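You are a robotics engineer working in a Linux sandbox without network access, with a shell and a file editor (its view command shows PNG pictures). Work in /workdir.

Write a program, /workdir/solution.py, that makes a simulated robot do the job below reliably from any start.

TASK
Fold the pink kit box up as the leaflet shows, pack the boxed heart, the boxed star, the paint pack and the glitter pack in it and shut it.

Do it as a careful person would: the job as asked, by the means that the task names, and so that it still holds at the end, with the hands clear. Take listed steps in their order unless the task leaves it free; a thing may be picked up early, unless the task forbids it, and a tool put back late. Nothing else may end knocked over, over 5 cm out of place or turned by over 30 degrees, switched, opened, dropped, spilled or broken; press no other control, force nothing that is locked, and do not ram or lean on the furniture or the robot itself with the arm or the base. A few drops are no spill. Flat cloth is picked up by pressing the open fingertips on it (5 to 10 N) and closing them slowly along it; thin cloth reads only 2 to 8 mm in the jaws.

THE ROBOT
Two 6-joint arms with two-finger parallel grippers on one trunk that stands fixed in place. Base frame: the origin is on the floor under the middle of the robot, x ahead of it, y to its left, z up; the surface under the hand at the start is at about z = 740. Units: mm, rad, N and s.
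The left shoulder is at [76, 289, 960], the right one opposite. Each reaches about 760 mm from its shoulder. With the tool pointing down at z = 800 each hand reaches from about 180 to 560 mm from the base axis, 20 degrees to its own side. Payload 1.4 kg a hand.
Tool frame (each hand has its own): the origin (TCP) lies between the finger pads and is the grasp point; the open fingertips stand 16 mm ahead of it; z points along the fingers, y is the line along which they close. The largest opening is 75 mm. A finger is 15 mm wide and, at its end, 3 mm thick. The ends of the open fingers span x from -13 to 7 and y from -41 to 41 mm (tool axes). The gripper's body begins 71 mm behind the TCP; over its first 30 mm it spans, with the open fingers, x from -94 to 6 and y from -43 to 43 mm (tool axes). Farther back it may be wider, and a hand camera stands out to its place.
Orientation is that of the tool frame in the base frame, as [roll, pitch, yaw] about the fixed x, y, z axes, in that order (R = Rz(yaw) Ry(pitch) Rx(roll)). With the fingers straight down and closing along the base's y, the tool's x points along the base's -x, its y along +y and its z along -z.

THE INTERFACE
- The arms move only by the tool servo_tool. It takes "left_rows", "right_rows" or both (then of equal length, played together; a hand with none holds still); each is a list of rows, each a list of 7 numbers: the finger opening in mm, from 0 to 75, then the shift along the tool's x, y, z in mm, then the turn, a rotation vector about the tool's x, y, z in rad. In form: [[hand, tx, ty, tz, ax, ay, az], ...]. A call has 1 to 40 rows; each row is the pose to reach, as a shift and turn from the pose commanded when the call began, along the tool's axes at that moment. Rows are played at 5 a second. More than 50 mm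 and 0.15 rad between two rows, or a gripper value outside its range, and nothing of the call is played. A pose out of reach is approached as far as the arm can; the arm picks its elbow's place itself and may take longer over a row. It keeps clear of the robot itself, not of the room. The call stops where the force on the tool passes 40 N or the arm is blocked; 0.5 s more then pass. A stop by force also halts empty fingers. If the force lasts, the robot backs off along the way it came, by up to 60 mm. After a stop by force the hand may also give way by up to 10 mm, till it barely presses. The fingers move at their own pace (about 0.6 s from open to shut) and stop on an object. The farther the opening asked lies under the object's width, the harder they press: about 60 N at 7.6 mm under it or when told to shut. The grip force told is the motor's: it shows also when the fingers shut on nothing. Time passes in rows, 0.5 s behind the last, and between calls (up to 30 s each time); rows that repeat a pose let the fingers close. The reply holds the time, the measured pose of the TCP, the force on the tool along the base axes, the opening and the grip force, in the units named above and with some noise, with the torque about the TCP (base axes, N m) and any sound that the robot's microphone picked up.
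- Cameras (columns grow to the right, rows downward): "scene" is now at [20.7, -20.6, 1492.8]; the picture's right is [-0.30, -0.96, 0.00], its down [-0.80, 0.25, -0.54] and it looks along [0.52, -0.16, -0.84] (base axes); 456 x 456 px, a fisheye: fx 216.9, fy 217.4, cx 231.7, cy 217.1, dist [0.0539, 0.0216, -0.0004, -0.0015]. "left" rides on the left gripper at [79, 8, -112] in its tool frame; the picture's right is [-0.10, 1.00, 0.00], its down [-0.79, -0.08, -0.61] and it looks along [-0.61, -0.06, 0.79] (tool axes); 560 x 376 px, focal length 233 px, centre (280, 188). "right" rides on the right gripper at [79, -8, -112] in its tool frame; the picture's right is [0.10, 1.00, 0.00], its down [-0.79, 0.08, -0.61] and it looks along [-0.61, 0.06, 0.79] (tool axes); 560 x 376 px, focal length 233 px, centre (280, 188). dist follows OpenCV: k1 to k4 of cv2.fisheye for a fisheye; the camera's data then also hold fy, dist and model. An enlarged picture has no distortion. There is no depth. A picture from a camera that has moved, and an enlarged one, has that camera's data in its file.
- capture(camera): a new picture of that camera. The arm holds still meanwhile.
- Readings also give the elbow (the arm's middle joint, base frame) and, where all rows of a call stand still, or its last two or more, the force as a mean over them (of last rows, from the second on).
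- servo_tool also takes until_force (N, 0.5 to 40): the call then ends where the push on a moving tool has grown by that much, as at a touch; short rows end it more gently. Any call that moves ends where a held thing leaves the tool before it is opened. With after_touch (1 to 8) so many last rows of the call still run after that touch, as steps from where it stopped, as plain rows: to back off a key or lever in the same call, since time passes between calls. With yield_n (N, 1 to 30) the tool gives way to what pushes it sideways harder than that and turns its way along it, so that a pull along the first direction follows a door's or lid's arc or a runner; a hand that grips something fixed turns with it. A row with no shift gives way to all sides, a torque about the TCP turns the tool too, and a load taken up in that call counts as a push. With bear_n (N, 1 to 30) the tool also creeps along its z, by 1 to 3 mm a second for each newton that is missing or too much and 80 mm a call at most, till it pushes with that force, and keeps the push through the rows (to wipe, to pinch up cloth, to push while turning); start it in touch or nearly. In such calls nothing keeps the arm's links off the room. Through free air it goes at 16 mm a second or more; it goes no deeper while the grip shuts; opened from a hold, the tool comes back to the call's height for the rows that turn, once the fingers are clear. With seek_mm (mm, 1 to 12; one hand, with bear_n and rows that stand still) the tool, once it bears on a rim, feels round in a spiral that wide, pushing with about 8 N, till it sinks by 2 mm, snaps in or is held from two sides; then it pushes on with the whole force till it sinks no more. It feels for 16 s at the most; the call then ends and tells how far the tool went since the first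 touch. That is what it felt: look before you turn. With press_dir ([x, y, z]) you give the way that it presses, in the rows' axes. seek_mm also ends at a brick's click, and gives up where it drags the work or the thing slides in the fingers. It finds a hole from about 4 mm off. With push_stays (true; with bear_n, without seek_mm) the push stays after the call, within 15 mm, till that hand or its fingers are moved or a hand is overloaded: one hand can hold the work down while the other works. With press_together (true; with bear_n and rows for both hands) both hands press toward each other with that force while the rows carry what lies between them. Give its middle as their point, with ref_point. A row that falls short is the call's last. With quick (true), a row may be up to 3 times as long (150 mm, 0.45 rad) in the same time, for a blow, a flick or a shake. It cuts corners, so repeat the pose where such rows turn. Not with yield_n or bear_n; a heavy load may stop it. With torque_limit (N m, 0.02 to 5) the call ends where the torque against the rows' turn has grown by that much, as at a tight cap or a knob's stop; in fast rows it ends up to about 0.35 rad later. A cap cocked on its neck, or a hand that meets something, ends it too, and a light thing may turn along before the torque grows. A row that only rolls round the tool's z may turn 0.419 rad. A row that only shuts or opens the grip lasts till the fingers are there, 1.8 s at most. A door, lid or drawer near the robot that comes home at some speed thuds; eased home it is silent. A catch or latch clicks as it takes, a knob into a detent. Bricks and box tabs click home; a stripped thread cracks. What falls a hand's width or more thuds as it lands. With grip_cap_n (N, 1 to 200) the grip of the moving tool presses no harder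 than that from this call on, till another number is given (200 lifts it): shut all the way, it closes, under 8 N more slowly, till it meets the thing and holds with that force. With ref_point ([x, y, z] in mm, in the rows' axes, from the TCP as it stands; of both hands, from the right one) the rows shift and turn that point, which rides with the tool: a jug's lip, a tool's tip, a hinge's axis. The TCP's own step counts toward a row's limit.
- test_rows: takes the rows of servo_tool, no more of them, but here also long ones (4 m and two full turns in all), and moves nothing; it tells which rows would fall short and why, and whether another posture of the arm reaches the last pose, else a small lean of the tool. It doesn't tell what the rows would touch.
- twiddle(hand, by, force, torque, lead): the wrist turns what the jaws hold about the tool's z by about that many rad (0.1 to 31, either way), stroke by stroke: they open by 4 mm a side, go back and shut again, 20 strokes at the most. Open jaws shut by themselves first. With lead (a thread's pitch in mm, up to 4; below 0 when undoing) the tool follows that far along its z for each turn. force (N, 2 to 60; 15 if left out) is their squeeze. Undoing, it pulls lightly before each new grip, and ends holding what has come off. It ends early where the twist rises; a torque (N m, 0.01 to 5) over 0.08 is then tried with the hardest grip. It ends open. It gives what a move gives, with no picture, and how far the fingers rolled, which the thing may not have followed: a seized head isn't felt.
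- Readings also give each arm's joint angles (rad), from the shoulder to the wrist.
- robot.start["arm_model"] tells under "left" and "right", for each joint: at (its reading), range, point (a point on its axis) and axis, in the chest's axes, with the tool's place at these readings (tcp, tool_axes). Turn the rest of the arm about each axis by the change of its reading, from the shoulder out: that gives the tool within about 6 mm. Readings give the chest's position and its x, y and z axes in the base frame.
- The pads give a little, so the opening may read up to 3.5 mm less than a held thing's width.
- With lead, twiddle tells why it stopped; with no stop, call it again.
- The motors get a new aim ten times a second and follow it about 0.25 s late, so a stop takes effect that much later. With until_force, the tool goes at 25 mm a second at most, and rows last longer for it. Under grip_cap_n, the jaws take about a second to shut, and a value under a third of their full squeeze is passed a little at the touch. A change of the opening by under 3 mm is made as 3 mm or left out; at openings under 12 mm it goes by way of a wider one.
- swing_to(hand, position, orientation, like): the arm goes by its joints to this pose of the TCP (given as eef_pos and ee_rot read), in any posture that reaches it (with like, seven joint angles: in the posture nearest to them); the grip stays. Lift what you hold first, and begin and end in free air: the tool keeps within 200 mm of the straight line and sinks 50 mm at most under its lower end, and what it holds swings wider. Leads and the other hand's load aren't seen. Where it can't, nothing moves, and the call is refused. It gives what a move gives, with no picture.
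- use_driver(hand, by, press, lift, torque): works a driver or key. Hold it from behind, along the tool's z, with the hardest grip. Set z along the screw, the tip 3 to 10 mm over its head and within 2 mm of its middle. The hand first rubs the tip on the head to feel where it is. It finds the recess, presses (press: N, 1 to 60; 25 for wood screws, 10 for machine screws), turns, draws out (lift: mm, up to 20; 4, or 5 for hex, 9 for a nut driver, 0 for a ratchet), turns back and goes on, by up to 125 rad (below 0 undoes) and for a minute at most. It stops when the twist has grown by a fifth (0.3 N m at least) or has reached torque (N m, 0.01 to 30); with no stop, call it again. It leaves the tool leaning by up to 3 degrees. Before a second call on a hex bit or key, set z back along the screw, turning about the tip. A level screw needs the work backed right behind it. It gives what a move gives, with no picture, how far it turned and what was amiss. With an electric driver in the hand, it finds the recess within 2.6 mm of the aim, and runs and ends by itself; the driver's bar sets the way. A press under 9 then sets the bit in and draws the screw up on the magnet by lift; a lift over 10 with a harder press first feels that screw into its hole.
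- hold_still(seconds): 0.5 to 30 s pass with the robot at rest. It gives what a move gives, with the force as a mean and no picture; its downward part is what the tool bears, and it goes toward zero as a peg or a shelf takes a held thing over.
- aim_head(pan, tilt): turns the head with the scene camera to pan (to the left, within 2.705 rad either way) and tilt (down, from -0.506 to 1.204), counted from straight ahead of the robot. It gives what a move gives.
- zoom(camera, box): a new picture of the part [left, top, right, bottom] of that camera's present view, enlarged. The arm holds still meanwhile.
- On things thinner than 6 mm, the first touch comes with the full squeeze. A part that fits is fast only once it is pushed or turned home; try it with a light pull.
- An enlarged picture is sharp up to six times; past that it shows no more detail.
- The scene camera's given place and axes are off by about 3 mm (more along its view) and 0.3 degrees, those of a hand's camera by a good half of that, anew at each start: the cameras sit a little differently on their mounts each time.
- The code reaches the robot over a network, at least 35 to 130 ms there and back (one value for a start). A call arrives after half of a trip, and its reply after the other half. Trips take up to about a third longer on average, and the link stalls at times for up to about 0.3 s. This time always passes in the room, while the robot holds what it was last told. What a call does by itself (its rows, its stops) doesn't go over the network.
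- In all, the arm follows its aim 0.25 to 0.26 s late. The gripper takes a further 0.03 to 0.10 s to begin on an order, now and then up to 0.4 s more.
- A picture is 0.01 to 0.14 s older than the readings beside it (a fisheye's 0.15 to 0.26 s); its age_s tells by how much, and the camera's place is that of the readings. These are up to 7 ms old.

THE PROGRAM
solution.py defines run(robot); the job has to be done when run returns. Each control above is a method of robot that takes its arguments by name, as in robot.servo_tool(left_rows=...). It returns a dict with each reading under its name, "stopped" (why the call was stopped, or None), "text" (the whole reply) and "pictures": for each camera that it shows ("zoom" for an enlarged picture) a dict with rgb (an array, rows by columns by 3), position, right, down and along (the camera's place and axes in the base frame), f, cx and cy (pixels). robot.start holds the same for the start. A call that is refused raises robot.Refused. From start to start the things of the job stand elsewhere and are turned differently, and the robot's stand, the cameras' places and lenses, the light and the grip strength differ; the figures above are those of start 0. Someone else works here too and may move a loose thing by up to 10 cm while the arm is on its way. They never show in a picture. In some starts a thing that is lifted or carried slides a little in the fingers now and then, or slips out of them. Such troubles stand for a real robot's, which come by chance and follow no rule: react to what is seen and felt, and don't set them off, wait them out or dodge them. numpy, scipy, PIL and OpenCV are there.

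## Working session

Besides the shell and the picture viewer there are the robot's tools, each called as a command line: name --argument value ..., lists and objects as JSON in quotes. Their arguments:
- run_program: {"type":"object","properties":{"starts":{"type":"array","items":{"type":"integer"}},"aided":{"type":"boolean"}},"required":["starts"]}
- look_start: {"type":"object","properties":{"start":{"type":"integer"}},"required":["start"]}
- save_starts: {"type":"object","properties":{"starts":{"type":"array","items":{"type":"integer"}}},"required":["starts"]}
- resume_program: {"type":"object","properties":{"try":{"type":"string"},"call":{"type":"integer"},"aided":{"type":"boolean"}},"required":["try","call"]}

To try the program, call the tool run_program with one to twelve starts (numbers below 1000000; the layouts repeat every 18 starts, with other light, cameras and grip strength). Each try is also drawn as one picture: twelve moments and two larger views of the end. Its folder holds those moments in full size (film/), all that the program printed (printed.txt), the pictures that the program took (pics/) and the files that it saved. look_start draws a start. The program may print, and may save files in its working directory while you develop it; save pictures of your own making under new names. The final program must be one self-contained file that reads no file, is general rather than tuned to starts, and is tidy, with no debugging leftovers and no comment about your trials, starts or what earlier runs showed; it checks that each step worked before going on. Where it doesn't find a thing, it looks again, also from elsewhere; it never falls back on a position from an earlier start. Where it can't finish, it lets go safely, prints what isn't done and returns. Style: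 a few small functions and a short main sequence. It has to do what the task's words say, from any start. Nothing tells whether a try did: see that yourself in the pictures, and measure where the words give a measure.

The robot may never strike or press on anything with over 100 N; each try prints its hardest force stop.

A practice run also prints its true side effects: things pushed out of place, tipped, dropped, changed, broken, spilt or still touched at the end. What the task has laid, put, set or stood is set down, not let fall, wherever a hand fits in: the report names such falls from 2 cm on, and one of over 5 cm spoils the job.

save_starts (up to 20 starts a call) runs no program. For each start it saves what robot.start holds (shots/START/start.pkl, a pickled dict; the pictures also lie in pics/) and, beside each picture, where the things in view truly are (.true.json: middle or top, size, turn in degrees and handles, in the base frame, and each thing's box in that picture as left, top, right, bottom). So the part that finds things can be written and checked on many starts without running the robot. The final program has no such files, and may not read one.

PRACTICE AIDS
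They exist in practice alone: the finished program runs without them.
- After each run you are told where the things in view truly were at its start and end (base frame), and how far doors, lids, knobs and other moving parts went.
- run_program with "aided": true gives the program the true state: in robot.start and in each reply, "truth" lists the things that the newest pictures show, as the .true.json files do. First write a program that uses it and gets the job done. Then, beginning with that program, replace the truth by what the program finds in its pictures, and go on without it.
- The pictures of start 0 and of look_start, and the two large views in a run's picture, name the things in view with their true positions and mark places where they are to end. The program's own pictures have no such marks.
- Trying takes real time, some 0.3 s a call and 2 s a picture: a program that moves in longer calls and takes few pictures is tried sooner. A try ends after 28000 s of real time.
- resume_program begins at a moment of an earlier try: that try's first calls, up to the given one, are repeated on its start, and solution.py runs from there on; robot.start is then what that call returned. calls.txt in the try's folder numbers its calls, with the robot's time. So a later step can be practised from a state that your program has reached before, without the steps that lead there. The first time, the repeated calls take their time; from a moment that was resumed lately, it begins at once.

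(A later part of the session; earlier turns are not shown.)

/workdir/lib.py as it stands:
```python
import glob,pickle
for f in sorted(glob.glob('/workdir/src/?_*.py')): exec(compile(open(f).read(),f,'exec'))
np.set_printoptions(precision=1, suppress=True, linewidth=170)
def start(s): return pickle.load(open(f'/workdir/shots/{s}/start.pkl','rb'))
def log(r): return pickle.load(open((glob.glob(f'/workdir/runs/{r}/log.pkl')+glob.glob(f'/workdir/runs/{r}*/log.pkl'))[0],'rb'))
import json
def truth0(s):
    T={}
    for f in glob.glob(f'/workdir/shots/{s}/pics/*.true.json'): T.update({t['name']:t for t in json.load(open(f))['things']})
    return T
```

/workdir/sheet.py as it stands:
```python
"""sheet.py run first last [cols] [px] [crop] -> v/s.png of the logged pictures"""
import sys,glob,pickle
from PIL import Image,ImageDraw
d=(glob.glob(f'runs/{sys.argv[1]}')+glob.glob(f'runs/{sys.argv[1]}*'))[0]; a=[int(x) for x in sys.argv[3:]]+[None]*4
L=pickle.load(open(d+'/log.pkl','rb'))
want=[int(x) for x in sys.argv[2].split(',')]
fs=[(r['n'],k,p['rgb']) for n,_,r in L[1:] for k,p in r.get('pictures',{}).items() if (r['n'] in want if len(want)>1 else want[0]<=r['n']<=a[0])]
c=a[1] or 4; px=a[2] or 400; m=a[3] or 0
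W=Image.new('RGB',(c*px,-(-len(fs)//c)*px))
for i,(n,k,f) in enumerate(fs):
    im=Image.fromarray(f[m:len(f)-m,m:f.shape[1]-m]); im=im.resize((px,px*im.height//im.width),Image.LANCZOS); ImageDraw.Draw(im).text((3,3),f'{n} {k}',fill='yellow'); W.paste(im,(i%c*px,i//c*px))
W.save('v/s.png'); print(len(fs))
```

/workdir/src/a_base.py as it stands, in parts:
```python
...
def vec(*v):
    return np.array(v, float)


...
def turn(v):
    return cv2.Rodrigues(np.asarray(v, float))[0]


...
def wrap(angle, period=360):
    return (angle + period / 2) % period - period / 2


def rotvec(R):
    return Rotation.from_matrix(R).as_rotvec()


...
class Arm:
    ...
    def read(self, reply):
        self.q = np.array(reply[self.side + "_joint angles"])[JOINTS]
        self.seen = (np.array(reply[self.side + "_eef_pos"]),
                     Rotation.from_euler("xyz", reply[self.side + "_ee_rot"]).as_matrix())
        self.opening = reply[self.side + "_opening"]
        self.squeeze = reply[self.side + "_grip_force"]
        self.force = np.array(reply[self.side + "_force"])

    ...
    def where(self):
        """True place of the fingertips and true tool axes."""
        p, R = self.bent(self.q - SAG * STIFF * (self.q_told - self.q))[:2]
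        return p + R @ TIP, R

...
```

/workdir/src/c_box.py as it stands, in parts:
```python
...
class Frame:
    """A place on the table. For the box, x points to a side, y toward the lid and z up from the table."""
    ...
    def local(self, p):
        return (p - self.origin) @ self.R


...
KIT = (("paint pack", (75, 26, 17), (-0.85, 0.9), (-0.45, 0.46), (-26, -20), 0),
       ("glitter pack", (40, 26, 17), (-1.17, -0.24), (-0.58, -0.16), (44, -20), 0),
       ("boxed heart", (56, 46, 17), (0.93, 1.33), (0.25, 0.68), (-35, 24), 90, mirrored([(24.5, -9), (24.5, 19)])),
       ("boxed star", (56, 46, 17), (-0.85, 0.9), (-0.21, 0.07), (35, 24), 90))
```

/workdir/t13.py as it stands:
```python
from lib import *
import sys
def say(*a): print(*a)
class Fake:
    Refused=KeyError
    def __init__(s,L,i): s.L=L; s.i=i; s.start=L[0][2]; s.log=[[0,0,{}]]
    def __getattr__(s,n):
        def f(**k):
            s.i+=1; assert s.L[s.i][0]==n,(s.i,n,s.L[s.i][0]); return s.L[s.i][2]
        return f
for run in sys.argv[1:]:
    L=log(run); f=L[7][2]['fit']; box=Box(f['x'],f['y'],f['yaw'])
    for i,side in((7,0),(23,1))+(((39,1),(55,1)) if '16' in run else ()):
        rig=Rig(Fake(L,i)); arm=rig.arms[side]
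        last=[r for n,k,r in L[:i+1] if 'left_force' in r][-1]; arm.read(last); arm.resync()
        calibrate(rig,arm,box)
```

```bash
cd /workdir; cat >> lib.py <<'E'
def say(*a): print(*a)
def tell(*a): pass
def snap(*a,**k): pass
def report(*a): pass
def checkpoint(*a): pass
E
python3 t13.py 045_start16 045_start15 045_start9; grep -h -E "^\[[0-9]+\] (left|right) " runs/04[45]*/dev.txt
```

```text
left [0.8 0.8 0.7 1.2 1.6 0.5 0.7] [ 0.2 -1.3  0.5 -1.7  2.2  1.7] [-2.4 -3.4  2.9 -1.  -2.   1.1]
right [0.6 0.6 0.8 0.5 0.8] [ 0.  -0.7 -0.1  1.6 -0.3  0.9] [13.9 -2.7  1.2 -0.3  0.1  1.7]
right [0.8 0.4 0.8 0.3 0.5 0.9] [-0.1 -0.6 -0.3  1.5 -0.4  0.7] [12.6 -2.5  1.1 -0.1 -0.2  2. ]
right [0.7 0.8 0.4 0.5] [ 0.1 -0.5 -0.5  1.7 -0.3  0.9] [13.3 -4.  -0.  -0.2  0.1  1.4]
left [0.7 0.8 0.6 0.8 1.3 0.6 1. ] [ 0.2 -1.3 -0.   1.1 -0.2 -2.1] [11.  -0.6 -0.8 -1.2 -0.1  3. ]
right [1.3 0.8 2.5 0.5 2.1] [ 0.1 -2.1 -0.  -1.1  2.1  2.7] [-4.5  8.  -6.3 -2.9 -0.5  1.9]
left [0.5 0.9 1.  1.  0.5 1.  1.3] [-0.4 -1.   0.2 -3.2  0.7  0.5] [-11.4  -9.5   4.7  -1.   -1.2   4.2]
right [1.1 1.3 0.6 0.7 1.4 0.6 0.9] [-0.6 -1.1  0.2 -2.1 -1.2 -2.5] [-5.2 -2.   1.4 -3.6  1.3  2.1]
[21] left [0.8 0.7 0.8 1.  0.4 0.8 1.3] [ 0.  -1.  -0.1 -0.1  2.  -2. ] [ 2.3 -8.9  1.9  0.2  1.8  1.8]
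[37] right [0.6 0.9 1.2 0.9 1.2 0.7 1.2] [ 0.7 -1.  -0.5 -2.1  2.   2.7] [-2.9 -1.8  1.3  0.2 -1.5  3.3]
[21] left [0.7 0.8 0.6 0.6 1.5 0.7 0.9] [ 0.1 -1.1 -0.3  1.2 -0.3 -2.2] [10.1 -0.3 -0.7 -1.3 -0.3  3.1]
[37] right [2.  2.1 1.  1.7 0.8] [ 0.5 -2.7  0.6 -1.5  2.3  3. ] [-1.1  6.1 -6.  -3.2 -0.6  2. ]
[21] left [0.8 0.7 0.6 1.  1.5 0.4 0.9] [ 0.1 -1.  -0.5 -1.1  0.4  0.7] [-7.8 -1.2  2.2  2.6 -0.7 -0.5]
[37] right [0.6 0.5 1.  1.  0.9 0.5 1.4] [-0.2 -1.  -0.1  0.6  0.  -2.9] [ 3.7  4.2  1.3  1.6 -0.5  0.7]
[21] left [0.5 1.4 0.6 1.2 0.9 0.7 1.6] [ 0.1 -1.1  0.3  1.4  2.5 -2.6] [10.7 -7.5  0.4 -1.   1.3  2.7]
[37] right [0.5 0.6 0.6 0.6 0.9 0.5 1. ] [ 0.  -1.3  0.1  0.4  0.   5.7] [10.8 -5.  -1.   0.2 -0.2  1.9]
[21] left [0.9 0.4 0.8 0.8 0.7 0.4 1. ] [ 0.1 -0.9 -0.2 -0.1  2.  -2.1] [ 2.3 -7.5  2.5  0.5  1.7  1.7]
[37] right [0.4 0.9 0.8 0.7 0.9 0.7 1.2] [ 0.5 -1.1 -0.6 -1.9  2.   2.7] [-5.2 -0.2 -0.3  0.  -1.4  3. ]
[21] left [1.2 1.6 0.8 0.8 1.  0.7 1. ] [-1.  -1.1  0.4  0.1  0.6 -0.8] [ 1.3 -8.1  2.6 -3.   0.9  3.9]
[37] right [0.6 0.5 0.6 0.9 0.8 1.1 0.7] [ 0.6 -1.  -0.7 -1.8  1.1 -2. ] [-3.5  1.5 -1.3  0.3  0.5 -1.2]
[21] left [1.1 0.5 0.8 1.  1.5 0.7 1.4] [ 0.5 -1.1 -0.4 -3.2  1.2 -0.7] [-8.  -0.4  1.4 -1.3  0.1  4.4]
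[37] right [0.8 0.8 0.9 1.2 0.6 0.9 0.8] [ 0.1 -0.4 -0.9 -0.9  1.4  2.3] [-0.1  1.8  2.3  0.1  0.8 -0.2]
[21] left [0.7 0.8 0.6 0.8 1.3 0.6 1. ] [ 0.2 -1.3 -0.   1.1 -0.2 -2.1] [11.  -0.6 -0.8 -1.2 -0.1  3. ]
[37] right [1.3 0.8 2.5 0.5 2.1] [ 0.1 -2.1 -0.  -1.1  2.1  2.7] [-4.3  8.  -6.3 -2.9 -0.5  1.9]
[21] left [0.8 0.8 0.8 1.2 1.6 0.5 0.8] [ 0.2 -1.3  0.4 -1.7  2.2  1.7] [-2.5 -3.4  2.9 -1.  -2.   1.1]
[37] right [0.2] [-0.2 -0.  -0.1  0.6 -0.2  0.4] [ 8.1 -3.3  2.8 -0.4 -0.2  0. ]
[53] right [0.7 0.7 0.7] [-0.3 -0.4 -0.2  1.2 -0.6  0.5] [12.1 -2.   1.2 -0.3 -1.   1.4]
[69] right [0.3 0.2] [-0.4  0.  -0.1  0.3 -0.6  0.4] [10.8 -4.8  2.8 -0.7 -0.7  0. ]
[21] left [0.9 1.3 0.6 1.  2.  0.5 0.9] [ 0.3 -0.9 -0.7 -1.   0.5  0.8] [-8.   0.5  0.9  2.3 -1.4 -1.4]
[37] right [0.7 0.9 0.7 1.3 1.4 0.6 1.3] [-0.4 -0.7 -0.1  0.4  0.1 -2.9] [ 2.5  5.   2.3  1.9 -0.3  0.6]
[21] left [0.5 1.2 0.7 1.2 0.8 0.6 1.5] [ 0.1 -1.1  0.3  1.3  2.5 -2.6] [11.3 -7.   1.2 -0.8  1.4  3.2]
[37] right [0.4 0.7 0.5 0.6 0.6 0.5 1. ] [-0.1 -1.3  0.4  0.1  0.   5.7] [10.7 -4.   0.5  0.6 -0.2  2. ]
[21] left [0.5 0.9 1.  1.  0.5 1.  1.3] [-0.4 -1.   0.2 -3.2  0.7  0.5] [-11.4  -9.5   4.7  -1.   -1.2   4.2]
[37] right [0.9 1.3 0.6 0.7 1.4 0.6 0.9] [-0.6 -1.1  0.2 -2.1 -1.2 -2.5] [-5.4 -1.8  1.3 -3.6  1.3  2. ]
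```

```bash
cd /workdir; awk '/cp aside/,/cp turned/' runs/045_start1/dev.txt | cut -c1-200; echo; awk '/cp aside/,/cp turned/' runs/045_start3/dev.txt | cut -c1-200 | head -20
```

```text
[108] == cp aside t=337
[108] pry ('side', 1) 0 left tilt 0 [86.5 18.   1.3]
[111]    landed l aim [99.9 19.4  0.9] is [102.1  14.1   4.9] F [-0.8  4.4 18.5] o 74.0
[113]   bite 59.5 62.9
[114]    rolled l aim [92.1 18.  17. ] is [95.9 13.7 21.7] F [ 3.7 -2.8 24.7] o 51.1
[115] roll: box [415 -50 741] 54 t0 | RS=40
[119] look [416.1 -51.3  54.4] q0.96 err [ 1.1 -0.3  0.4] RS 26/?
[119] pry ('side', 1) 26 right tilt 0 [86.5 -0.   1.3]
[122]    landed r aim [97.7 -0.   4. ] is [97.3 -2.9  7.6] F [ 3.3  1.2 22.7] o 74.4
[123]   ! stopped in row 22 (right hand): the arm was blocked (hand on something outside); the commanded pose is now the measured one
[123] !! folding the side a move was stopped: stopped in row 22 (right hand): the arm was blocked (hand on something outside); the commanded pose is now the measured one
[129] look [401.8 -67.8  52.4] q0.94 err [ 1.8 -0.8  0.4] RS 27/?
[129] pry ('side', 1) 26 right tilt 0 [86.5  0.   1.3]
[132]    landed r aim [97.7  0.   4. ] is [94.8 -2.3  8.6] F [ 2.6 -0.3 25.5] o 75.1
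[133]   ! stopped in row 22 (right hand): the arm was blocked (hand on something outside); the commanded pose is now the measured one
[133] !! folding the side a move was stopped: stopped in row 22 (right hand): the arm was blocked (hand on something outside); the commanded pose is now the measured one
[139] look [389.1 -83.3  51.1] q0.92 err [ 2.1 -0.3  0.1] RS 34/?
[139] pry ('side', 1) 26 right tilt 0 [86.5  0.   1.3]
[142]    landed r aim [97.7 -0.   4. ] is [97.4 -3.1  8.9] F [ 4.9 -0.4 25.2] o 73.6
[143]    rolled r aim [80.3 -0.  19.3] is [87.8 -6.1 22.6] F [ 4.  -0.1 12.3] o 42.2
[144] roll: box [379 -91 741] 50 t0 | RS=75
[148] look [380.3 -92.1  50.1] q0.90 err [ 1.3 -0.1  0.1] RS 38/?
[148] pry ('side', 1) 43 right tilt 0 [86.5 -0.   1.3]
[151]    landed r aim [90.1 -0.   4. ] is [90.7 -3.5  9.1] F [ 3.7 -1.2 25.6] o 74.4
[152]    rolled r aim [63.9 -0.   9.1] is [70.1 -3.3 15.3] F [ 0.1  0.3 15.2] o 22.9
[153] roll: box [378 -92 741] 50 t0 | RS=136 RF=-4 RB=-4
[158] look [379.8 -93.1  49.9] q0.89 err [ 1.8 -1.1 -0.1] RS 81/?
[158] pry ('side', -1) 0 right tilt 0 [-86.5   0.    1.3]
[161]    landed r aim [-103.5    1.9    0.9] is [-101.7   -2.6    4.1] F [ 0.4 -0.5 21.1] o 74.7
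[164]   bite 54.5 60.7
[165]    rolled r aim [-93.5  -0.   16.6] is [-100.9    2.6   22.8] F [-4.7 -0.7 26.2] o 53.6
[166] roll: box [374 -96 741] 50 t0 | LS=45 RS=81
[170] look [376.1 -97.1  50. ] q0.89 err [ 2.1 -1.1 -0. ] LS 21/22
[170] pry ('side', -1) 26 right tilt 0 [-86.5   0.    1.3]
[173]    landed r aim [-97.7   0.    4. ] is [-95.8  -0.4   7.2] F [-4.7  0.6 27.2] o 73.6
[174]   ! stopped in row 22 (right hand): the force on the tool passed its limit at 40 N (the readings are from after the stop); the commanded pose is now the measured one
[175]    rolled r aim [-80.3   0.   19.3] is [-88.8   3.   22. ] F [-5.5  1.5 23.2] o 42.2
[176] roll: box [380 -87 741] 51 t0 | LS=34 RS=81
[182] look [382.6 -87.8  50.9] q0.90 err [ 1.6 -0.8 -0.1] LS 34/34
[182] pry ('side', -1) 26 right tilt 0 [-86.5  -0.    1.3]
[185]    landed r aim [-97.7   0.    4. ] is [-95.6  -1.4   6.8] F [-5.3 -0.2 29.3] o 73.6
[186]    rolled r aim [-80.3  -0.   19.3] is [-80.1   2.3  21.6] F [-5.5 -0.1 23.2] o 43.3
[187] roll: box [381 -87 741] 51 t0 | LS=91 RS=81
[191] look [382.6 -87.3  51.1] q0.90 err [ 1.6 -0.3  0.1] LS 44/45
[191] pry ('side', -1) 43 right tilt 0 [-86.5  -0.    1.3]
[194]    landed r aim [-90.1  -0.    4. ] is [-88.5  -0.4   8.2] F [-5.  -0.7 27.9] o 74.0
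[195]    rolled r aim [-63.9  -0.    9.1] is [-66.1   3.   14.6] F [-1.9 -0.  26.2] o 22.2
[196] roll: box [381 -87 741] 51 t0 | LS=130 RS=81
[201] look [383.1 -86.8  51.1] q0.89 err [ 2.1 -0.8  0.1] LS 76/77
[201] == cp sides t=916
[201] carry right 1 13
[203]   grip 2.2
[207] look [384.8  -1.8 179.2] q0.96 err [0.8 0.2 0.2]
[207] == cp turned t=957

[93] == cp aside t=301
[93] pry ('side', 1) 0 left tilt 10 [ 86.5 -18.    1.3]
[96]    landed l aim [103.6 -16.8   0.9] is [106.1 -13.7   9.5] F [-1.  -0.4 20.5] o 73.8
[99]   bite 54.5 57.6
[100]    rolled l aim [ 95.4 -18.   15.9] is [ 99.7 -10.2  20.4] F [ 3.1  0.4 16.3] o 38.5
[101] roll: box [470  30 741] -100 t0 | RS=14
[105] look [465.2  30.6 259.6] q0.86 err [-5.8 -0.4  0.6] RS 16/14
[105] pry ('side', 1) 26 left tilt 10 [86.5  0.   1.3]
[108]    landed l aim [97.7 -0.   4. ] is [98.7 10.4 11.3] F [ 1.9 -0.8 21.3] o 74.5
[109]   ! stopped in row 22 (left hand): the held thing left the tool; the commanded pose is now the measured one
[110]   ! stopped in row 8 (left hand): the arm was blocked (hand on something outside); the commanded pose is now the measured one
[110] !! folding the side a move was stopped: stopped in row 8 (left hand): the arm was blocked (hand on something outside); the commanded pose is now the measured one
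[116] look [468.9  45.6 258.8] q0.86 err [-5.1 -0.4 -0.2] RS 26/23
[116] pry ('side', 1) 26 left tilt 0 [ 86.5 -36.    1.3]
[119]    landed l aim [ 97.7 -36.    4. ] is [ 93.4 -34.9   9.3] F [ 3.  -0.  26.7] o 74.2
[120]    rolled l aim [ 80.3 -36.   19.3] is [ 88.9 -31.   25.9] F [ 5.5 -0.2 17.8] o 43.6
[121] roll: box [475  46 741] -101 t0 | RS=80
[125] look [469.4  48.6 258.3] q0.87 err [-5.6 -0.4  0.3] RS 41/39
[125] pry ('side', 1) 43 left tilt 0 [ 86.5 -36.    1.3]
[128]    landed l aim [ 90.1 -36.    4. ] is [ 87.9 -32.4  10.9] F [ 2.5 -1.9 28.1] o 73.8
```

```bash
cd /workdir; cat > t14.py <<'E'
from lib import *
import sys
ok=[];bad=[]
for d in sorted(glob.glob('runs/04[45]_*')):
    L=pickle.load(open(d+'/log.pkl','rb')); seen={};told={}
    def rd(r,s): return np.array(r[s+'_eef_pos']),Rotation.from_euler('xyz',r[s+'_ee_rot']).as_matrix()
    for s in('left','right'): told[s]=seen[s]=rd(L[0][2],s)
    for n,k,r in L[1:]:
        if n=='swing_to': told[k['hand']]=np.array(k['position']),Rotation.from_euler('xyz',k['orientation']).as_matrix()
        if n!='servo_tool': continue
        m=re.search(r'row (\d+) \((\w+) hand\): the arm was blocked(.{0,10})',r['stopped'] or '')
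        for s in('left','right'):
            rows=k.get(s+'_rows'); now=rd(r,s)
            if rows:
                row=rows[int(m[1])-1] if m else rows[-1]
                p,R=told[s]; new=p+R@row[1:4],R@turn(row[4:])
                e=np.linalg.norm(new[0]-now[0]),np.degrees(np.linalg.norm(rotvec(new[1].T@now[1])))
                if m and m[2]==s: bad.append((d[5:],r['n'],s,m[1],len(rows),np.array(e),m[3],np.array(r[s+'_force'])))
                elif not r['stopped'] and e[0]>85: ok.append((round(e[0]),round(e[1]),d[5:],r['n'],s[0],len(rows)))
                told[s]=new
            if r['stopped']: told[s]=now
for b in bad: print(*b)
ok.sort(); print(len(ok)); print(ok[-25:]); print(sorted(ok,key=lambda x:x[1])[-12:])
E
python3 t14.py
```

```text
045_start0 256 left 3 3 [109.5  10.5] ; the comm [-0.1  2.   8.2]
045_start1 123 right 22 22 [115.5  20.8]  (hand on  [ 1.   0.6 -0.7]
045_start1 133 right 22 22 [111.4  20.2]  (hand on  [2.4 1.  1.1]
045_start1 280 left 8 8 [110.    9.3]  (hand on  [-2.   1.6  5.6]
045_start11 189 left 4 4 [105.5  10.9] ; the comm [ 2.1 -2.1  0.1]
045_start3 110 left 8 8 [119.5  20.4]  (hand on  [ 1.4 -0.7 -0.3]
045_start3 246 left 3 3 [111.4  11.1] ; the comm [ 1.1 -0.9  0.9]
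164
[(106, 14, '045_start0', 109, 'l', 22), (106, 17, '044_start0', 181, 'l', 35), (106, 17, '044_start3', 154, 'l', 35), (106, 20, '045_start0', 305, 'r', 24), (106, 20, '045_start0', 314, 'r', 22), (107, 9, '045_start0', 167, 'l', 12), (107, 11, '045_start3', 141, 'l', 23), (107, 12, '045_start11', 85, 'l', 23), (107, 16, '044_start0', 152, 'l', 23), (107, 16, '044_start0', 163, 'l', 23), (107, 16, '045_start0', 139, 'l', 23), (107, 16, '045_start0', 150, 'l', 23), (107, 18, '044_start15', 157, 'l', 22), (108, 9, '044_start0', 171, 'l', 12), (108, 9, '044_start0', 180, 'l', 12), (108, 11, '044_start3', 166, 'l', 23), (108, 11, '044_start3', 175, 'l', 22), (108, 16, '045_start11', 64, 'l', 22), (108, 18, '045_start3', 120, 'l', 22), (109, 10, '045_start0', 158, 'l', 12), (109, 15, '045_start3', 108, 'l', 12), (110, 10, '044_start3', 153, 'l', 12), (110, 11, '044_start3', 144, 'l', 12), (110, 15, '044_start3', 135, 'l', 12), (110, 18, '044_start3', 136, 'l', 22)]
[(104, 19, '045_start9', 133, 'r', 23), (98, 20, '045_start0', 333, 'r', 3), (99, 20, '045_start0', 332, 'r', 40), (99, 20, '045_start11', 263, 'r', 40), (102, 20, '045_start1', 175, 'r', 8), (102, 20, '045_start9', 297, 'r', 22), (104, 20, '045_start8', 315, 'r', 22), (105, 20, '045_start3', 295, 'r', 24), (105, 20, '045_start3', 304, 'r', 22), (105, 20, '045_start8', 306, 'r', 24), (106, 20, '045_start0', 305, 'r', 24), (106, 20, '045_start0', 314, 'r', 22)]
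```

```bash
cd /workdir; for s in 8 9; do echo "--- $s"; awk '/cp btip/,/cp packed/' runs/045_start$s/dev.txt | grep -v "^\[[0-9]*\] look" | cut -c1-170; done; python3 - <<'E'
from lib import *
for s in (0,8,9,3):
    L=log(f'045_start{s}'); T={}
    cps=pickle.load(open(f'runs/045_start{s}/cps.pkl','rb'))
    for n,k,r in L[1:]:
        if r['n']<=cps['packed'][0]:
            for t in r.get('truth') or []: T[t['name']]=(r['n'],t)
    b=T['pink kit box'][1]; F=Frame(*b['centre'][:2],b['yaw'])
    print(s,[(k[:10],n,F.local(np.array(t['centre'])),round(wrap(t['yaw']-b['yaw'],180)),t.get('tilt')) for k,(n,t) in T.items() if k in('paint pack','glitter pack','boxed heart','boxed star')])
E
```

```text
--- 8
[357] == cp btip t=1815
[361] take paint pack right 26.0 tilt 5 [ 304.2 -374.5] [2.9 2.2] 0 strain 0
[364]     r aim [-1.6  1.   2.8] is [-2.6  1.2  3.6] F [-2.2  0.4  1.1] o 55.9
[365] !! packing the paint pack the paint pack is not in the fingers
[371] packed? paint pack [ -4.6 316.    0. ] 0
[373] take paint pack right 26.0 tilt 15 [ 359.3 -314.5] [-2.8 -0.3] 0 strain 0
[376]     r aim [0.5 0.8 1.4] is [1.1 0.1 3. ] F [-0.4 -0.3  0.3] o 56.4
[377]   grip 25.3 [-0.   0.   2.7]
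[384]    laid r aim [ 1.6  0.1 -0.5] is [-0.7  1.1  6.9] F [-1.9 -1.1  0.4] o 25.3
[390] packed? paint pack [-28.3 -21.2   0. ] 1
[394] take glitter pack right 26.0 tilt 15 [ 399.5 -379.1] [-1.4 -2.1] 0 strain 0
[397]     r aim [-1.1 -0.   1. ] is [-0.4  0.3  2.9] F [0.6 0.2 1.5] o 55.9
[398]   grip 25.2 [0.3 0.  2.9]
[405]    laid r aim [-0.2 -1.8  0.7] is [-0.1 -1.2  7. ] F [-1.3 -0.9  3.5] o 25.2
[411] packed? glitter pack [ 44.  -19.1   0. ] 0
[415] take boxed heart left 56.0 tilt 15 [318.7 279.5] [-1.8 -0.2] 0 strain 0
[418]     l aim [-2.2  0.7  2.5] is [-1.8  0.3  3.8] F [-0.1 -0.2  0.3] o 74.6
[419]   grip 54.7 [ 0.  -0.3  3.2]
[426]    laid l aim [1.2 1.4 1.1] is [ 0.4 -0.1  6.1] F [ 1.  -1.8  1.6] o 54.7
[431] not seen by the head boxed heart
[437] packed? boxed heart [-32.1  12.2   0. ] 0
[441] take boxed star left 56.0 tilt 15 [517.9 279.6] [-2.7  0.7] 0 strain 0
[444]     l aim [ 0.4 -0.   1. ] is [1.7 0.8 4.7] F [ 2.3 -0.7  0.1] o 75.0
[445]   grip 54.7 [0.  0.9 3. ]
[452]    laid l aim [0.2 0.5 1.9] is [ 0.5 -0.4  9.1] F [ 2.1 -3.2  3.6] o 54.7
[458] packed? boxed star [41.5  3.1  0. ] -71
[458] == cp packed t=2066
--- 9
[339] == cp btip t=1838
[343] take paint pack right 26.0 tilt 15 [ 279.1 -359.5] [  6.2 -18. ] 1 strain 0
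[345] take paint pack right 26.0 tilt 15 [526.2  79.4] [247.1 438.9] 87 strain 217
[345] !! packing the paint pack the right hand does not reach [526.  79. 854.]
[351] packed? paint pack [  9.4 432.5   0. ] -82
[353] take paint pack right 26.0 tilt 15 [ 306.4 -426.4] [-2.8 -0. ] 1 strain 0
[356]     r aim [-2.3  0.   2.4] is [-2.2 -2.2  5. ] F [0.1 0.2 0.4] o 55.9
[357]   grip 25.4 [-2.5  0.   2.9]
[364]    laid r aim [-0.5  1.7 -0.3] is [-4.   0.4 12.7] F [3.  3.5 4.7] o 25.2
[367]    laid r aim [-1.2  0.9  1.1] is [-3.1 -0.6  7.1] F [-0.  -0.1  5.4] o 25.2
[369] !! packing the paint pack something is in the item's way
[375] packed? paint pack [  6.7 433.4   0. ] -82
[377] take paint pack right 26.0 tilt 15 [ 306.4 -428. ] [-3.9 -0.6] 1 strain 0
[380]     r aim [0.7 3.  3. ] is [0.1 0.5 5.1] F [-1.4 -2.4 -0.5] o 55.9
[381]   grip 25.4 [1.1 0.  3. ]
[388]    laid r aim [1.3 1.9 0.9] is [0.9 0.5 7.9] F [1.7 1.  2.4] o 25.4
[394] packed? paint pack [-25.3 -19.5   0. ] 0
[398] take glitter pack right 26.0 tilt 15 [ 360.2 -380.8] [-4.  -0.3] 0 strain 0
[401]     r aim [-0.4 -1.3  1.1] is [-1.5 -0.   1.8] F [-2.9  0.8  0.6] o 56.2
[402]   grip 25.2 [-1.5  0.   1.8]
[409]    laid r aim [-1.3 -1.7  0. ] is [-1.7  0.4  8.7] F [-1.2 -0.8  4.4] o 25.2
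[415] packed? glitter pack [ 42.9 -18.3   0. ] 0
[419] take boxed heart left 56.0 tilt 15 [500.7 258.2] [-0.4 -2.4] -1 strain 0
[422]     l aim [2.3 1.8 0.6] is [ 0.4 -0.5  4.2] F [-2.5 -0.2 -0.7] o 74.9
[423]   grip 54.7 [0.  0.4 3.2]
[430]    laid l aim [2.4 0.9 1. ] is [1.2 0.9 6.4] F [ 1.2 -1.3  2.8] o 54.7
[435] not seen by the head boxed heart
[441] packed? boxed heart [-22.6   7.2   0. ] -88
[445] take boxed star left 56.0 tilt 15 [420.  281.3] [-2.5 -1.3] 0 strain 0
[448]     l aim [-1.  -1.   1.7] is [ 0.8 -0.6  3.6] F [ 0.3 -0.4  0.5] o 74.9
[449]   grip 54.7 [ 0.  -0.6  3.3]
[456]    laid l aim [0.9 0.  2.6] is [-0.2 -0.8  6.9] F [-1.   1.1  4. ] o 54.7
[462] packed? boxed star [37.9  6.2  0. ] 85
[462] == cp packed t=2149
0 [('boxed hear', 469, array([-34.6,  21.6,  11. ]), 0, 0), ('boxed star', 469, array([37.3, 25.7, 11. ]), 2, 0), ('paint pack', 469, array([-28.7, -20. ,  11. ]), 0, 0), ('glitter pa', 469, array([43.5, -6. , 16. ]), 0, 90)]
8 [('boxed hear', 458, array([-34.4,  20.4,  11. ]), 0, 0), ('boxed star', 458, array([36.6, 20.6, 11. ]), 0, 0), ('paint pack', 458, array([-26.6, -22.5,  11. ]), 1, 0), ('glitter pa', 458, array([ 45.4, -21.2,  11. ]), 0, 0)]
9 [('boxed hear', 462, array([-33.6,  19.1,  11. ]), 1, 0), ('boxed star', 462, array([35.1, 17.4, 11. ]), 1, 0), ('paint pack', 462, array([-23.9, -19. ,  11. ]), 0, 0), ('glitter pa', 462, array([ 43.6, -18.8,  11. ]), 1, 0)]
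3 [('boxed hear', 460, array([-34.6,  21.6,  11. ]), 1, 0), ('boxed star', 460, array([33.4, 20.4, 11. ]), 1, 0), ('paint pack', 460, array([-24.4, -20.6,  11. ]), 0, 0), ('glitter pa', 460, array([ 44.7, -15.8,  11. ]), 2, 0)]
```

```bash
cd /workdir; cat > lg3.py <<'E'
"""lg3.py run a b side item -> readings + item truth in box frame"""
from lib import *
import sys
L=log(sys.argv[1]); a,b=int(sys.argv[2]),int(sys.argv[3]); s=sys.argv[4]; B=None
for n,k,r in L[1:]:
    T={t['name']:t for t in r.get('truth') or []}
    if 'pink kit box' in T: B=Frame(*T['pink kit box']['centre'][:2],T['pink kit box']['yaw'])
    if a<=r['n']<=b:
        rows=k.get(s+'_rows')
        print(r['n'],n[:5],len(rows) if rows else '',*([B.local(np.array(r[s+'_eef_pos'])),'F',np.array(r[s+'_force'])@B.R,'o',r[s+'_opening']] if s+'_force' in r else []),
          *['%s %s y%d t%d'%(x[:9],B.local(np.array(t['centre'])).astype(int),wrap(t['yaw']-B.yaw,180),t['tilt']) for x,t in T.items() if any(w in x for w in sys.argv[5].split(','))],(r.get('stopped') or '')[:60])
E
python3 lg3.py 045_start9 341 346 right paint;python3 lg3.py 045_start9 357 367 right paint; python3 lg3.py 045_start0 440 469 left glitter,star | cut -c1-200;  python3 sheet.py 045_start9 434,435,437,439,461,462 0 3 520
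```

```text
341 zoom  paint pac [ 51 350   8] y-83 t0 
342 servo 15 [ 49.5 355.2  78.7] F [-0.4  0.1  1.7] o 55.9 paint pac [ 41 364   8] y-82 t0 
343 captu  paint pac [ 32 380   8] y-81 t0 
344 servo 4 [ 42.5 372.1  76.5] F [ 0.5 -1.   1.2] o 55.9 paint pac [  5 428   8] y-80 t0 
345 captu  paint pac [  5 428   8] y-80 t0 
346 servo  [ 43.5 372.   75.5] F [-0.7 -0.9  0.3] o 55.9 paint pac [  5 428   8] y-80 t0 
357 servo 3 [  4.3 432.2  16.4] F [ 1.  -1.  -0.1] o 25.4 paint pac [  3 428   9] y-80 t0 
358 servo 24 [-29.6 -19.9 112.4] F [ 2.1  2.3 -0.5] o 25.2 paint pac [-26 -19  97] y0 t5 
359 servo 5 [-30.8 -21.3  79.5] F [-1.8 -2.9  0.7] o 25.2 paint pac [-27 -21  64] y0 t5 
360 servo 2 [-27.8 -21.2  67.8] F [-2.2 -2.7 -0.3] o 25.2 paint pac [-25 -20  52] y0 t5 
361 servo 2 [-28.2 -21.6  53.3] F [0.3 1.8 1. ] o 25.2 paint pac [-25 -20  38] y0 t5 
362 servo 2 [-27.4 -21.5  42.2] F [-0.6 -0.8  0.6] o 25.2 paint pac [-24 -20  27] y0 t5 
363 servo 2 [-27.9 -22.1  29.9] F [2.7 3.1 1.4] o 25.2 paint pac [-25 -20  15] y0 t5 
364 servo 2 [-29.7 -21.1  28.2] F [3.  3.5 4.7] o 25.2 paint pac [-25 -21  14] y1 t4 
365 servo 24 [  5.7 432.5 109.4] F [ 1.7 -0.1 -1.1] o 25.2 paint pac [  5 429  98] y-80 t2 
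366 servo 10 [  3.1 433.6  29.7] F [-0.8  0.2  1.5] o 25.2 paint pac [  3 430  18] y-80 t2 
367 servo 2 [  3.9 432.8  20.6] F [-0.1 -0.   5.4] o 25.2 paint pac [  4 430   9] y-80 t2 
440 servo 3 [ -76.4 -312.3   18.6] F [-0.4 -0.   0.8] o 75.1 boxed sta [ -75 -311    8] y4 t0 glitter p [ 45 -16  11] y0 t0 
441 servo 3 [ -75.2 -312.1   17. ] F [ 0.2 -0.3  1.1] o 54.7 boxed sta [ -74 -310    9] y5 t0 glitter p [ 45 -16  11] y0 t0 
442 servo 29 [38.  20.7 86.5] F [ 2.4 -2.5 -0.6] o 54.7 boxed sta [33 16 75] y1 t1 glitter p [ 45 -16  11] y0 t0 
443 servo 2 [36.9 22.6 76.9] F [0.7 0.8 0.3] o 54.7 boxed sta [32 18 65] y1 t1 glitter p [ 45 -16  11] y0 t0 
444 servo 2 [38.9 22.7 66.1] F [-1.1  0.8 -0.1] o 54.7 boxed sta [34 17 54] y1 t1 glitter p [ 45 -16  11] y0 t0 
445 servo 2 [38.6 22.5 52.2] F [ 0.8 -2.6  0.6] o 54.7 boxed sta [33 18 40] y0 t1 glitter p [ 45 -16  11] y0 t0 
446 servo 2 [39.6 21.5 40.5] F [ 0.9 -0.7  2.7] o 54.7 boxed sta [35 17 29] y0 t1 glitter p [ 45 -16  11] y0 t0 
447 servo 2 [39.8 22.9 39.5] F [-0.1 -0.9  7.2] o 54.7 boxed sta [34 18 29] y1 t1 glitter p [ 45 -15  12] y0 t3 
448 servo 3 [38.7 29.8 22.4] F [-0.9  1.1  9. ] o 54.7 boxed sta [35 26 12] y0 t0 glitter p [43 -5 16] y0 t90 
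449 servo 3 [35.7 30.7 22.5] F [-1.3  0.6  8.2] o 62.9 boxed sta [34 26 11] y0 t0 glitter p [43 -5 16] y0 t90 
450 servo 8 [42.6 21.5 91.4] F [ 0.1 -0.9 -2.9] o 62.9 boxed sta [37 25 11] y2 t0 glitter p [43 -5 16] y0 t90 
451 servo 15 [ 103.4 -348.8  253.8] F [-1.2 -2.   1.4] o 62.9 boxed sta [37 25 11] y2 t0 glitter p [43 -5 16] y0 t90 
452 zoom  boxed sta [37 25 11] y2 t0 glitter p [43 -5 16] y0 t90 
453 zoom  boxed sta [37 25 11] y2 t0 glitter p [43 -5 16] y0 t90 
454 zoom  boxed sta [37 25 11] y2 t0 glitter p [43 -5 16] y0 t90 
455 servo 6 [ -51.5 -411.3  185.2] F [ 6.2  2.4 -1.8] o 0.0 boxed sta [37 25 11] y2 t0 glitter p [43 -5 16] y0 t90 
456 captu  boxed sta [37 25 11] y2 t0 glitter p [43 -5 16] y0 t90 
457 servo 6 [ 100.9 -350.4  254.4] F [ 1.9 -0.5 -0.6] o 0.0 boxed sta [37 25 11] y2 t0 glitter p [43 -5 16] y0 t90 
458 servo 7 [ -61.9 -240.2  186.3] F [ 4.9 -0.4 -1. ] o 0.0 boxed sta [37 25 11] y2 t0 glitter p [43 -5 16] y0 t90 
459 captu  boxed sta [37 25 11] y2 t0 glitter p [43 -5 16] y0 t90 
460 servo 7 [ 101.5 -349.3  252. ] F [-3.1 -0.4 -0.8] o 0.0 boxed sta [37 25 11] y2 t0 glitter p [43 -5 16] y0 t90 
461 servo 10 [-73.3 -70.5 188.4] F [ 6.4 -2.1 -2. ] o 0.0 boxed sta [37 25 11] y2 t0 glitter p [43 -5 16] y0 t90 
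462 captu  boxed sta [37 25 11] y2 t0 glitter p [43 -5 16] y0 t90 
463 servo 10 [ 101.  -351.8  250.8] F [0.1 0.6 2.4] o 0.0 boxed sta [37 25 11] y2 t0 glitter p [43 -5 16] y0 t90 
464 servo  [ 101.3 -352.2  250.9] F [-0.9  0.1  0.3] o 0.0 boxed sta [37 25 11] y2 t0 glitter p [43 -5 16] y0 t90 
465 captu  boxed sta [37 25 11] y2 t0 glitter p [43 -5 16] y0 t90 
466 servo  [ 101.4 -352.2  250.8] F [-1.5 -0.5  0.7] o 0.0 boxed sta [37 25 11] y2 t0 glitter p [43 -5 16] y0 t90 
467 servo  [ 101.5 -352.3  250.8] F [-0.8  0.1  0.3] o 0.0 boxed sta [37 25 11] y2 t0 glitter p [43 -5 16] y0 t90 
468 captu  boxed sta [37 25 11] y2 t0 glitter p [43 -5 16] y0 t90 
469 servo  [ 101.5 -352.1  250.8] F [-1.2  0.6 -0.2] o 0.0 boxed sta [37 25 11] y2 t0 glitter p [43 -5 16] y0 t90 
5
```

View /workdir/v/s.png

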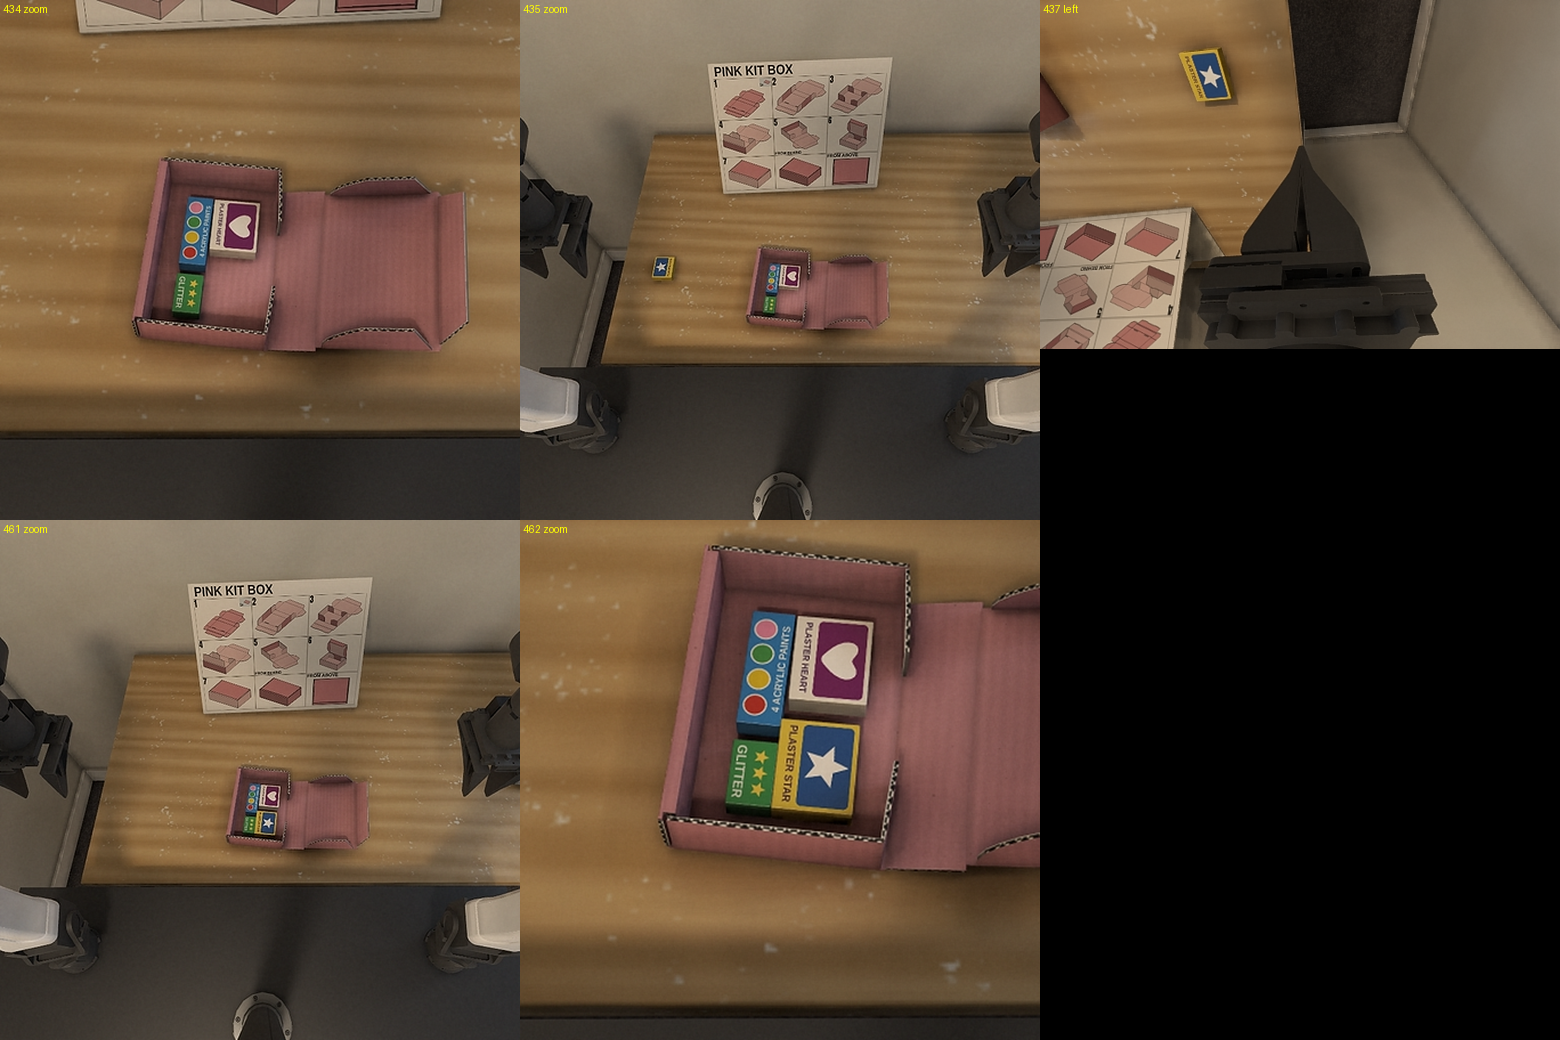

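```bash
cd /workdir; cat >> lib.py <<'E'
def unplain(o,memo):
    if id(o) in memo: return memo[id(o)]
    if isinstance(o,dict) and '__c' in o:
        memo[id(o)]=r=object.__new__(globals()[o['__c']]); r.__dict__.update({k:unplain(v,memo) for k,v in o.items() if k!='__c'}); return r
    if isinstance(o,dict): return {k:unplain(v,memo) for k,v in o.items()}
    if isinstance(o,(list,tuple)): return type(o)(unplain(v,memo) for v in o)
    return o
def cp(run,name):
    n,t,d=pickle.load(open(f'/workdir/runs/{run}/cps.pkl','rb'))[name]; rig=object.__new__(Rig); rig.__dict__.update(unplain(pickle.loads(d),{})); rig.n=n; return rig
E
cat > t15.py <<'E'
from lib import *
import sys
for run in sys.argv[1:]:
    rig=cp(run,'btip'); L=log(run); txt=open(f'runs/{run}/dev.txt').read().split('\n'); name=None
    def at(n,arm):
        r=L[n][2]; arm.read(r); arm.q_told=arm.q; T={t['name']:t for t in r['truth']}; return arm.where()[0],T
    fit=None
    for l in txt:
        m=re.match(r'\[(\d+)\] +(\w+)',l)
        if not m or int(m[1])<rig.n: continue
        n=int(m[1])
        if m[2]=='take': name=' '.join(l.split()[2:4]); arm=getattr(rig,l.split()[4]); est=np.array(re.search(r'\[([^]]*)\] \[',l[8:])[1].split(),float); est_err=est-[t for t in L[n][2]['truth'] if t['name']==name][0]['centre'][:2]
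        if m[2]=='grip': p,T=at(n,arm); g=p[:2]-T[name]['centre'][:2]; gz=p[2]
        if m[2]=='laid':
            p,T=at(n,arm); fit=[r['fit'] for _,_,r in L[:n] if 'fit' in r][-1]; B=[t for _,_,r in L[:n] for t in r.get('truth') or [] if t['name']=='pink kit box'][-1]
            F=Frame(*B['centre'][:2],B['yaw']); goal=[k[4] for k in KIT if k[0]==name][0]
            print(run[4:],name[:11],arm.side[0],'est-true',est_err,'tip-item@grip',g,'@laid',p[:2]-T[name]['centre'][:2],'boxerr',vec(fit['x'],fit['y'])-B['centre'][:2],'miss(base)',np.array(T[name]['centre'][:2])-F.at(*goal,0)[:2])
E
python3 t15.py 045_start0 045_start3 045_start8 045_start9 045_start11
```

```text
start0 paint pack r est-true [-0.4 -2.5] tip-item@grip [-2.  -1.5] @laid [-1.3 -0.1] boxerr [ 1.5 -1.2] miss(base) [ 1.7 -0.1]
start0 glitter pac r est-true [ 1.2 -4.8] tip-item@grip [ 0.1 -4. ] @laid [-1.  -0.4] boxerr [ 0.8 -2. ] miss(base) [-1.5 -3. ]
start0 boxed heart l est-true [-0.1 -0.5] tip-item@grip [ 0.5 -0.2] @laid [ 0.3 -4.5] boxerr [ 0.8 -2. ] miss(base) [0.8 2.4]
start0 boxed star l est-true [-0.6  0.7] tip-item@grip [-1.8  0.4] @laid [ 1.4 -6.6] boxerr [ 1. -2.] miss(base) [-0.4 -2.5]
start3 paint pack r est-true [-5.5 -1.2] tip-item@grip [-6.  -0.2] @laid [-4.2  1.6] boxerr [-4.5  3.2] miss(base) [-1.3  2.1]
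start3 glitter pac r est-true [-8.3  0.2] tip-item@grip [-8.6  1. ] @laid [-6.3  2.5] boxerr [-4.5  3.2] miss(base) [ 0.7 -0.5]
start3 boxed heart l est-true [-4.   1.1] tip-item@grip [-4.5  0.6] @laid [-6.2  0.3] boxerr [-4.2  3.5] miss(base) [1. 2.]
start3 boxed star l est-true [-5.9  0.1] tip-item@grip [-7.3 -2.1] @laid [-5.8  1. ] boxerr [-3.8  2.2] miss(base) [1.6 3.6]
start8 paint pack r est-true [ 3.3 -0.5] tip-item@grip [ 3.4 -1.9] @laid [ 2.6 -0.1] boxerr [3.  0.8] miss(base) [-0.3  2.5]
start8 glitter pac r est-true [ 4.5 -2.1] tip-item@grip [ 3.7 -2.5] @laid [ 4.7 -0.8] boxerr [3.5 0.8] miss(base) [-1.4  0.2]
start8 boxed heart l est-true [-0.3  0.5] tip-item@grip [0.9 0.3] @laid [ 2.8 -1.8] boxerr [3.5 1.8] miss(base) [0.4 3.6]
start8 boxed star l est-true [-1.1  2.6] tip-item@grip [-0.6  3.5] @laid [ 4.9 -1.4] boxerr [3.8 1.8] miss(base) [-1.6  3.4]
start9 paint pack r est-true [-2.6 -6.4] tip-item@grip [-4.  -8.9] @laid [ 2.6 -4.7] boxerr [-1.  -2.5] miss(base) [-0.2  1.3]
start9 paint pack r est-true [-2.6 -6.4] tip-item@grip [-4.  -8.9] @laid [-3.3 -7.2] boxerr [-1.  -2.5] miss(base) [ -85.2 -443.7]
start9 paint pack r est-true [-3.6 -6. ] tip-item@grip [-4.7 -5. ] @laid [ 0.  -3.1] boxerr [-1.  -2.5] miss(base) [-2.2  0.3]
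start9 glitter pac r est-true [-3.8 -4.8] tip-item@grip [-4.9 -3.8] @laid [-2.7 -1.4] boxerr [-0.5 -2.5] miss(base) [ 0.2 -1.2]
start9 boxed heart l est-true [-3.3 -4.8] tip-item@grip [-2.9 -5.2] @laid [-2.4 -7.3] boxerr [ 0.  -1.8] miss(base) [1.2 5.1]
start9 boxed star l est-true [-5.  -2.7] tip-item@grip [-2.9 -3.3] @laid [-1.7 -8.4] boxerr [-0.5 -2.2] miss(base) [1.7 6.6]
start11 paint pack r est-true [ 1.9 -0.8] tip-item@grip [ 2.8 -1.3] @laid [1.4 1.2] boxerr [2.5 8. ] miss(base) [-0.3  5.5]
start11 glitter pac r est-true [ 1.7 -2.9] tip-item@grip [ 3.  -0.2] @laid [3.7 2.6] boxerr [2.5 7.5] miss(base) [-1.4  6.2]
```

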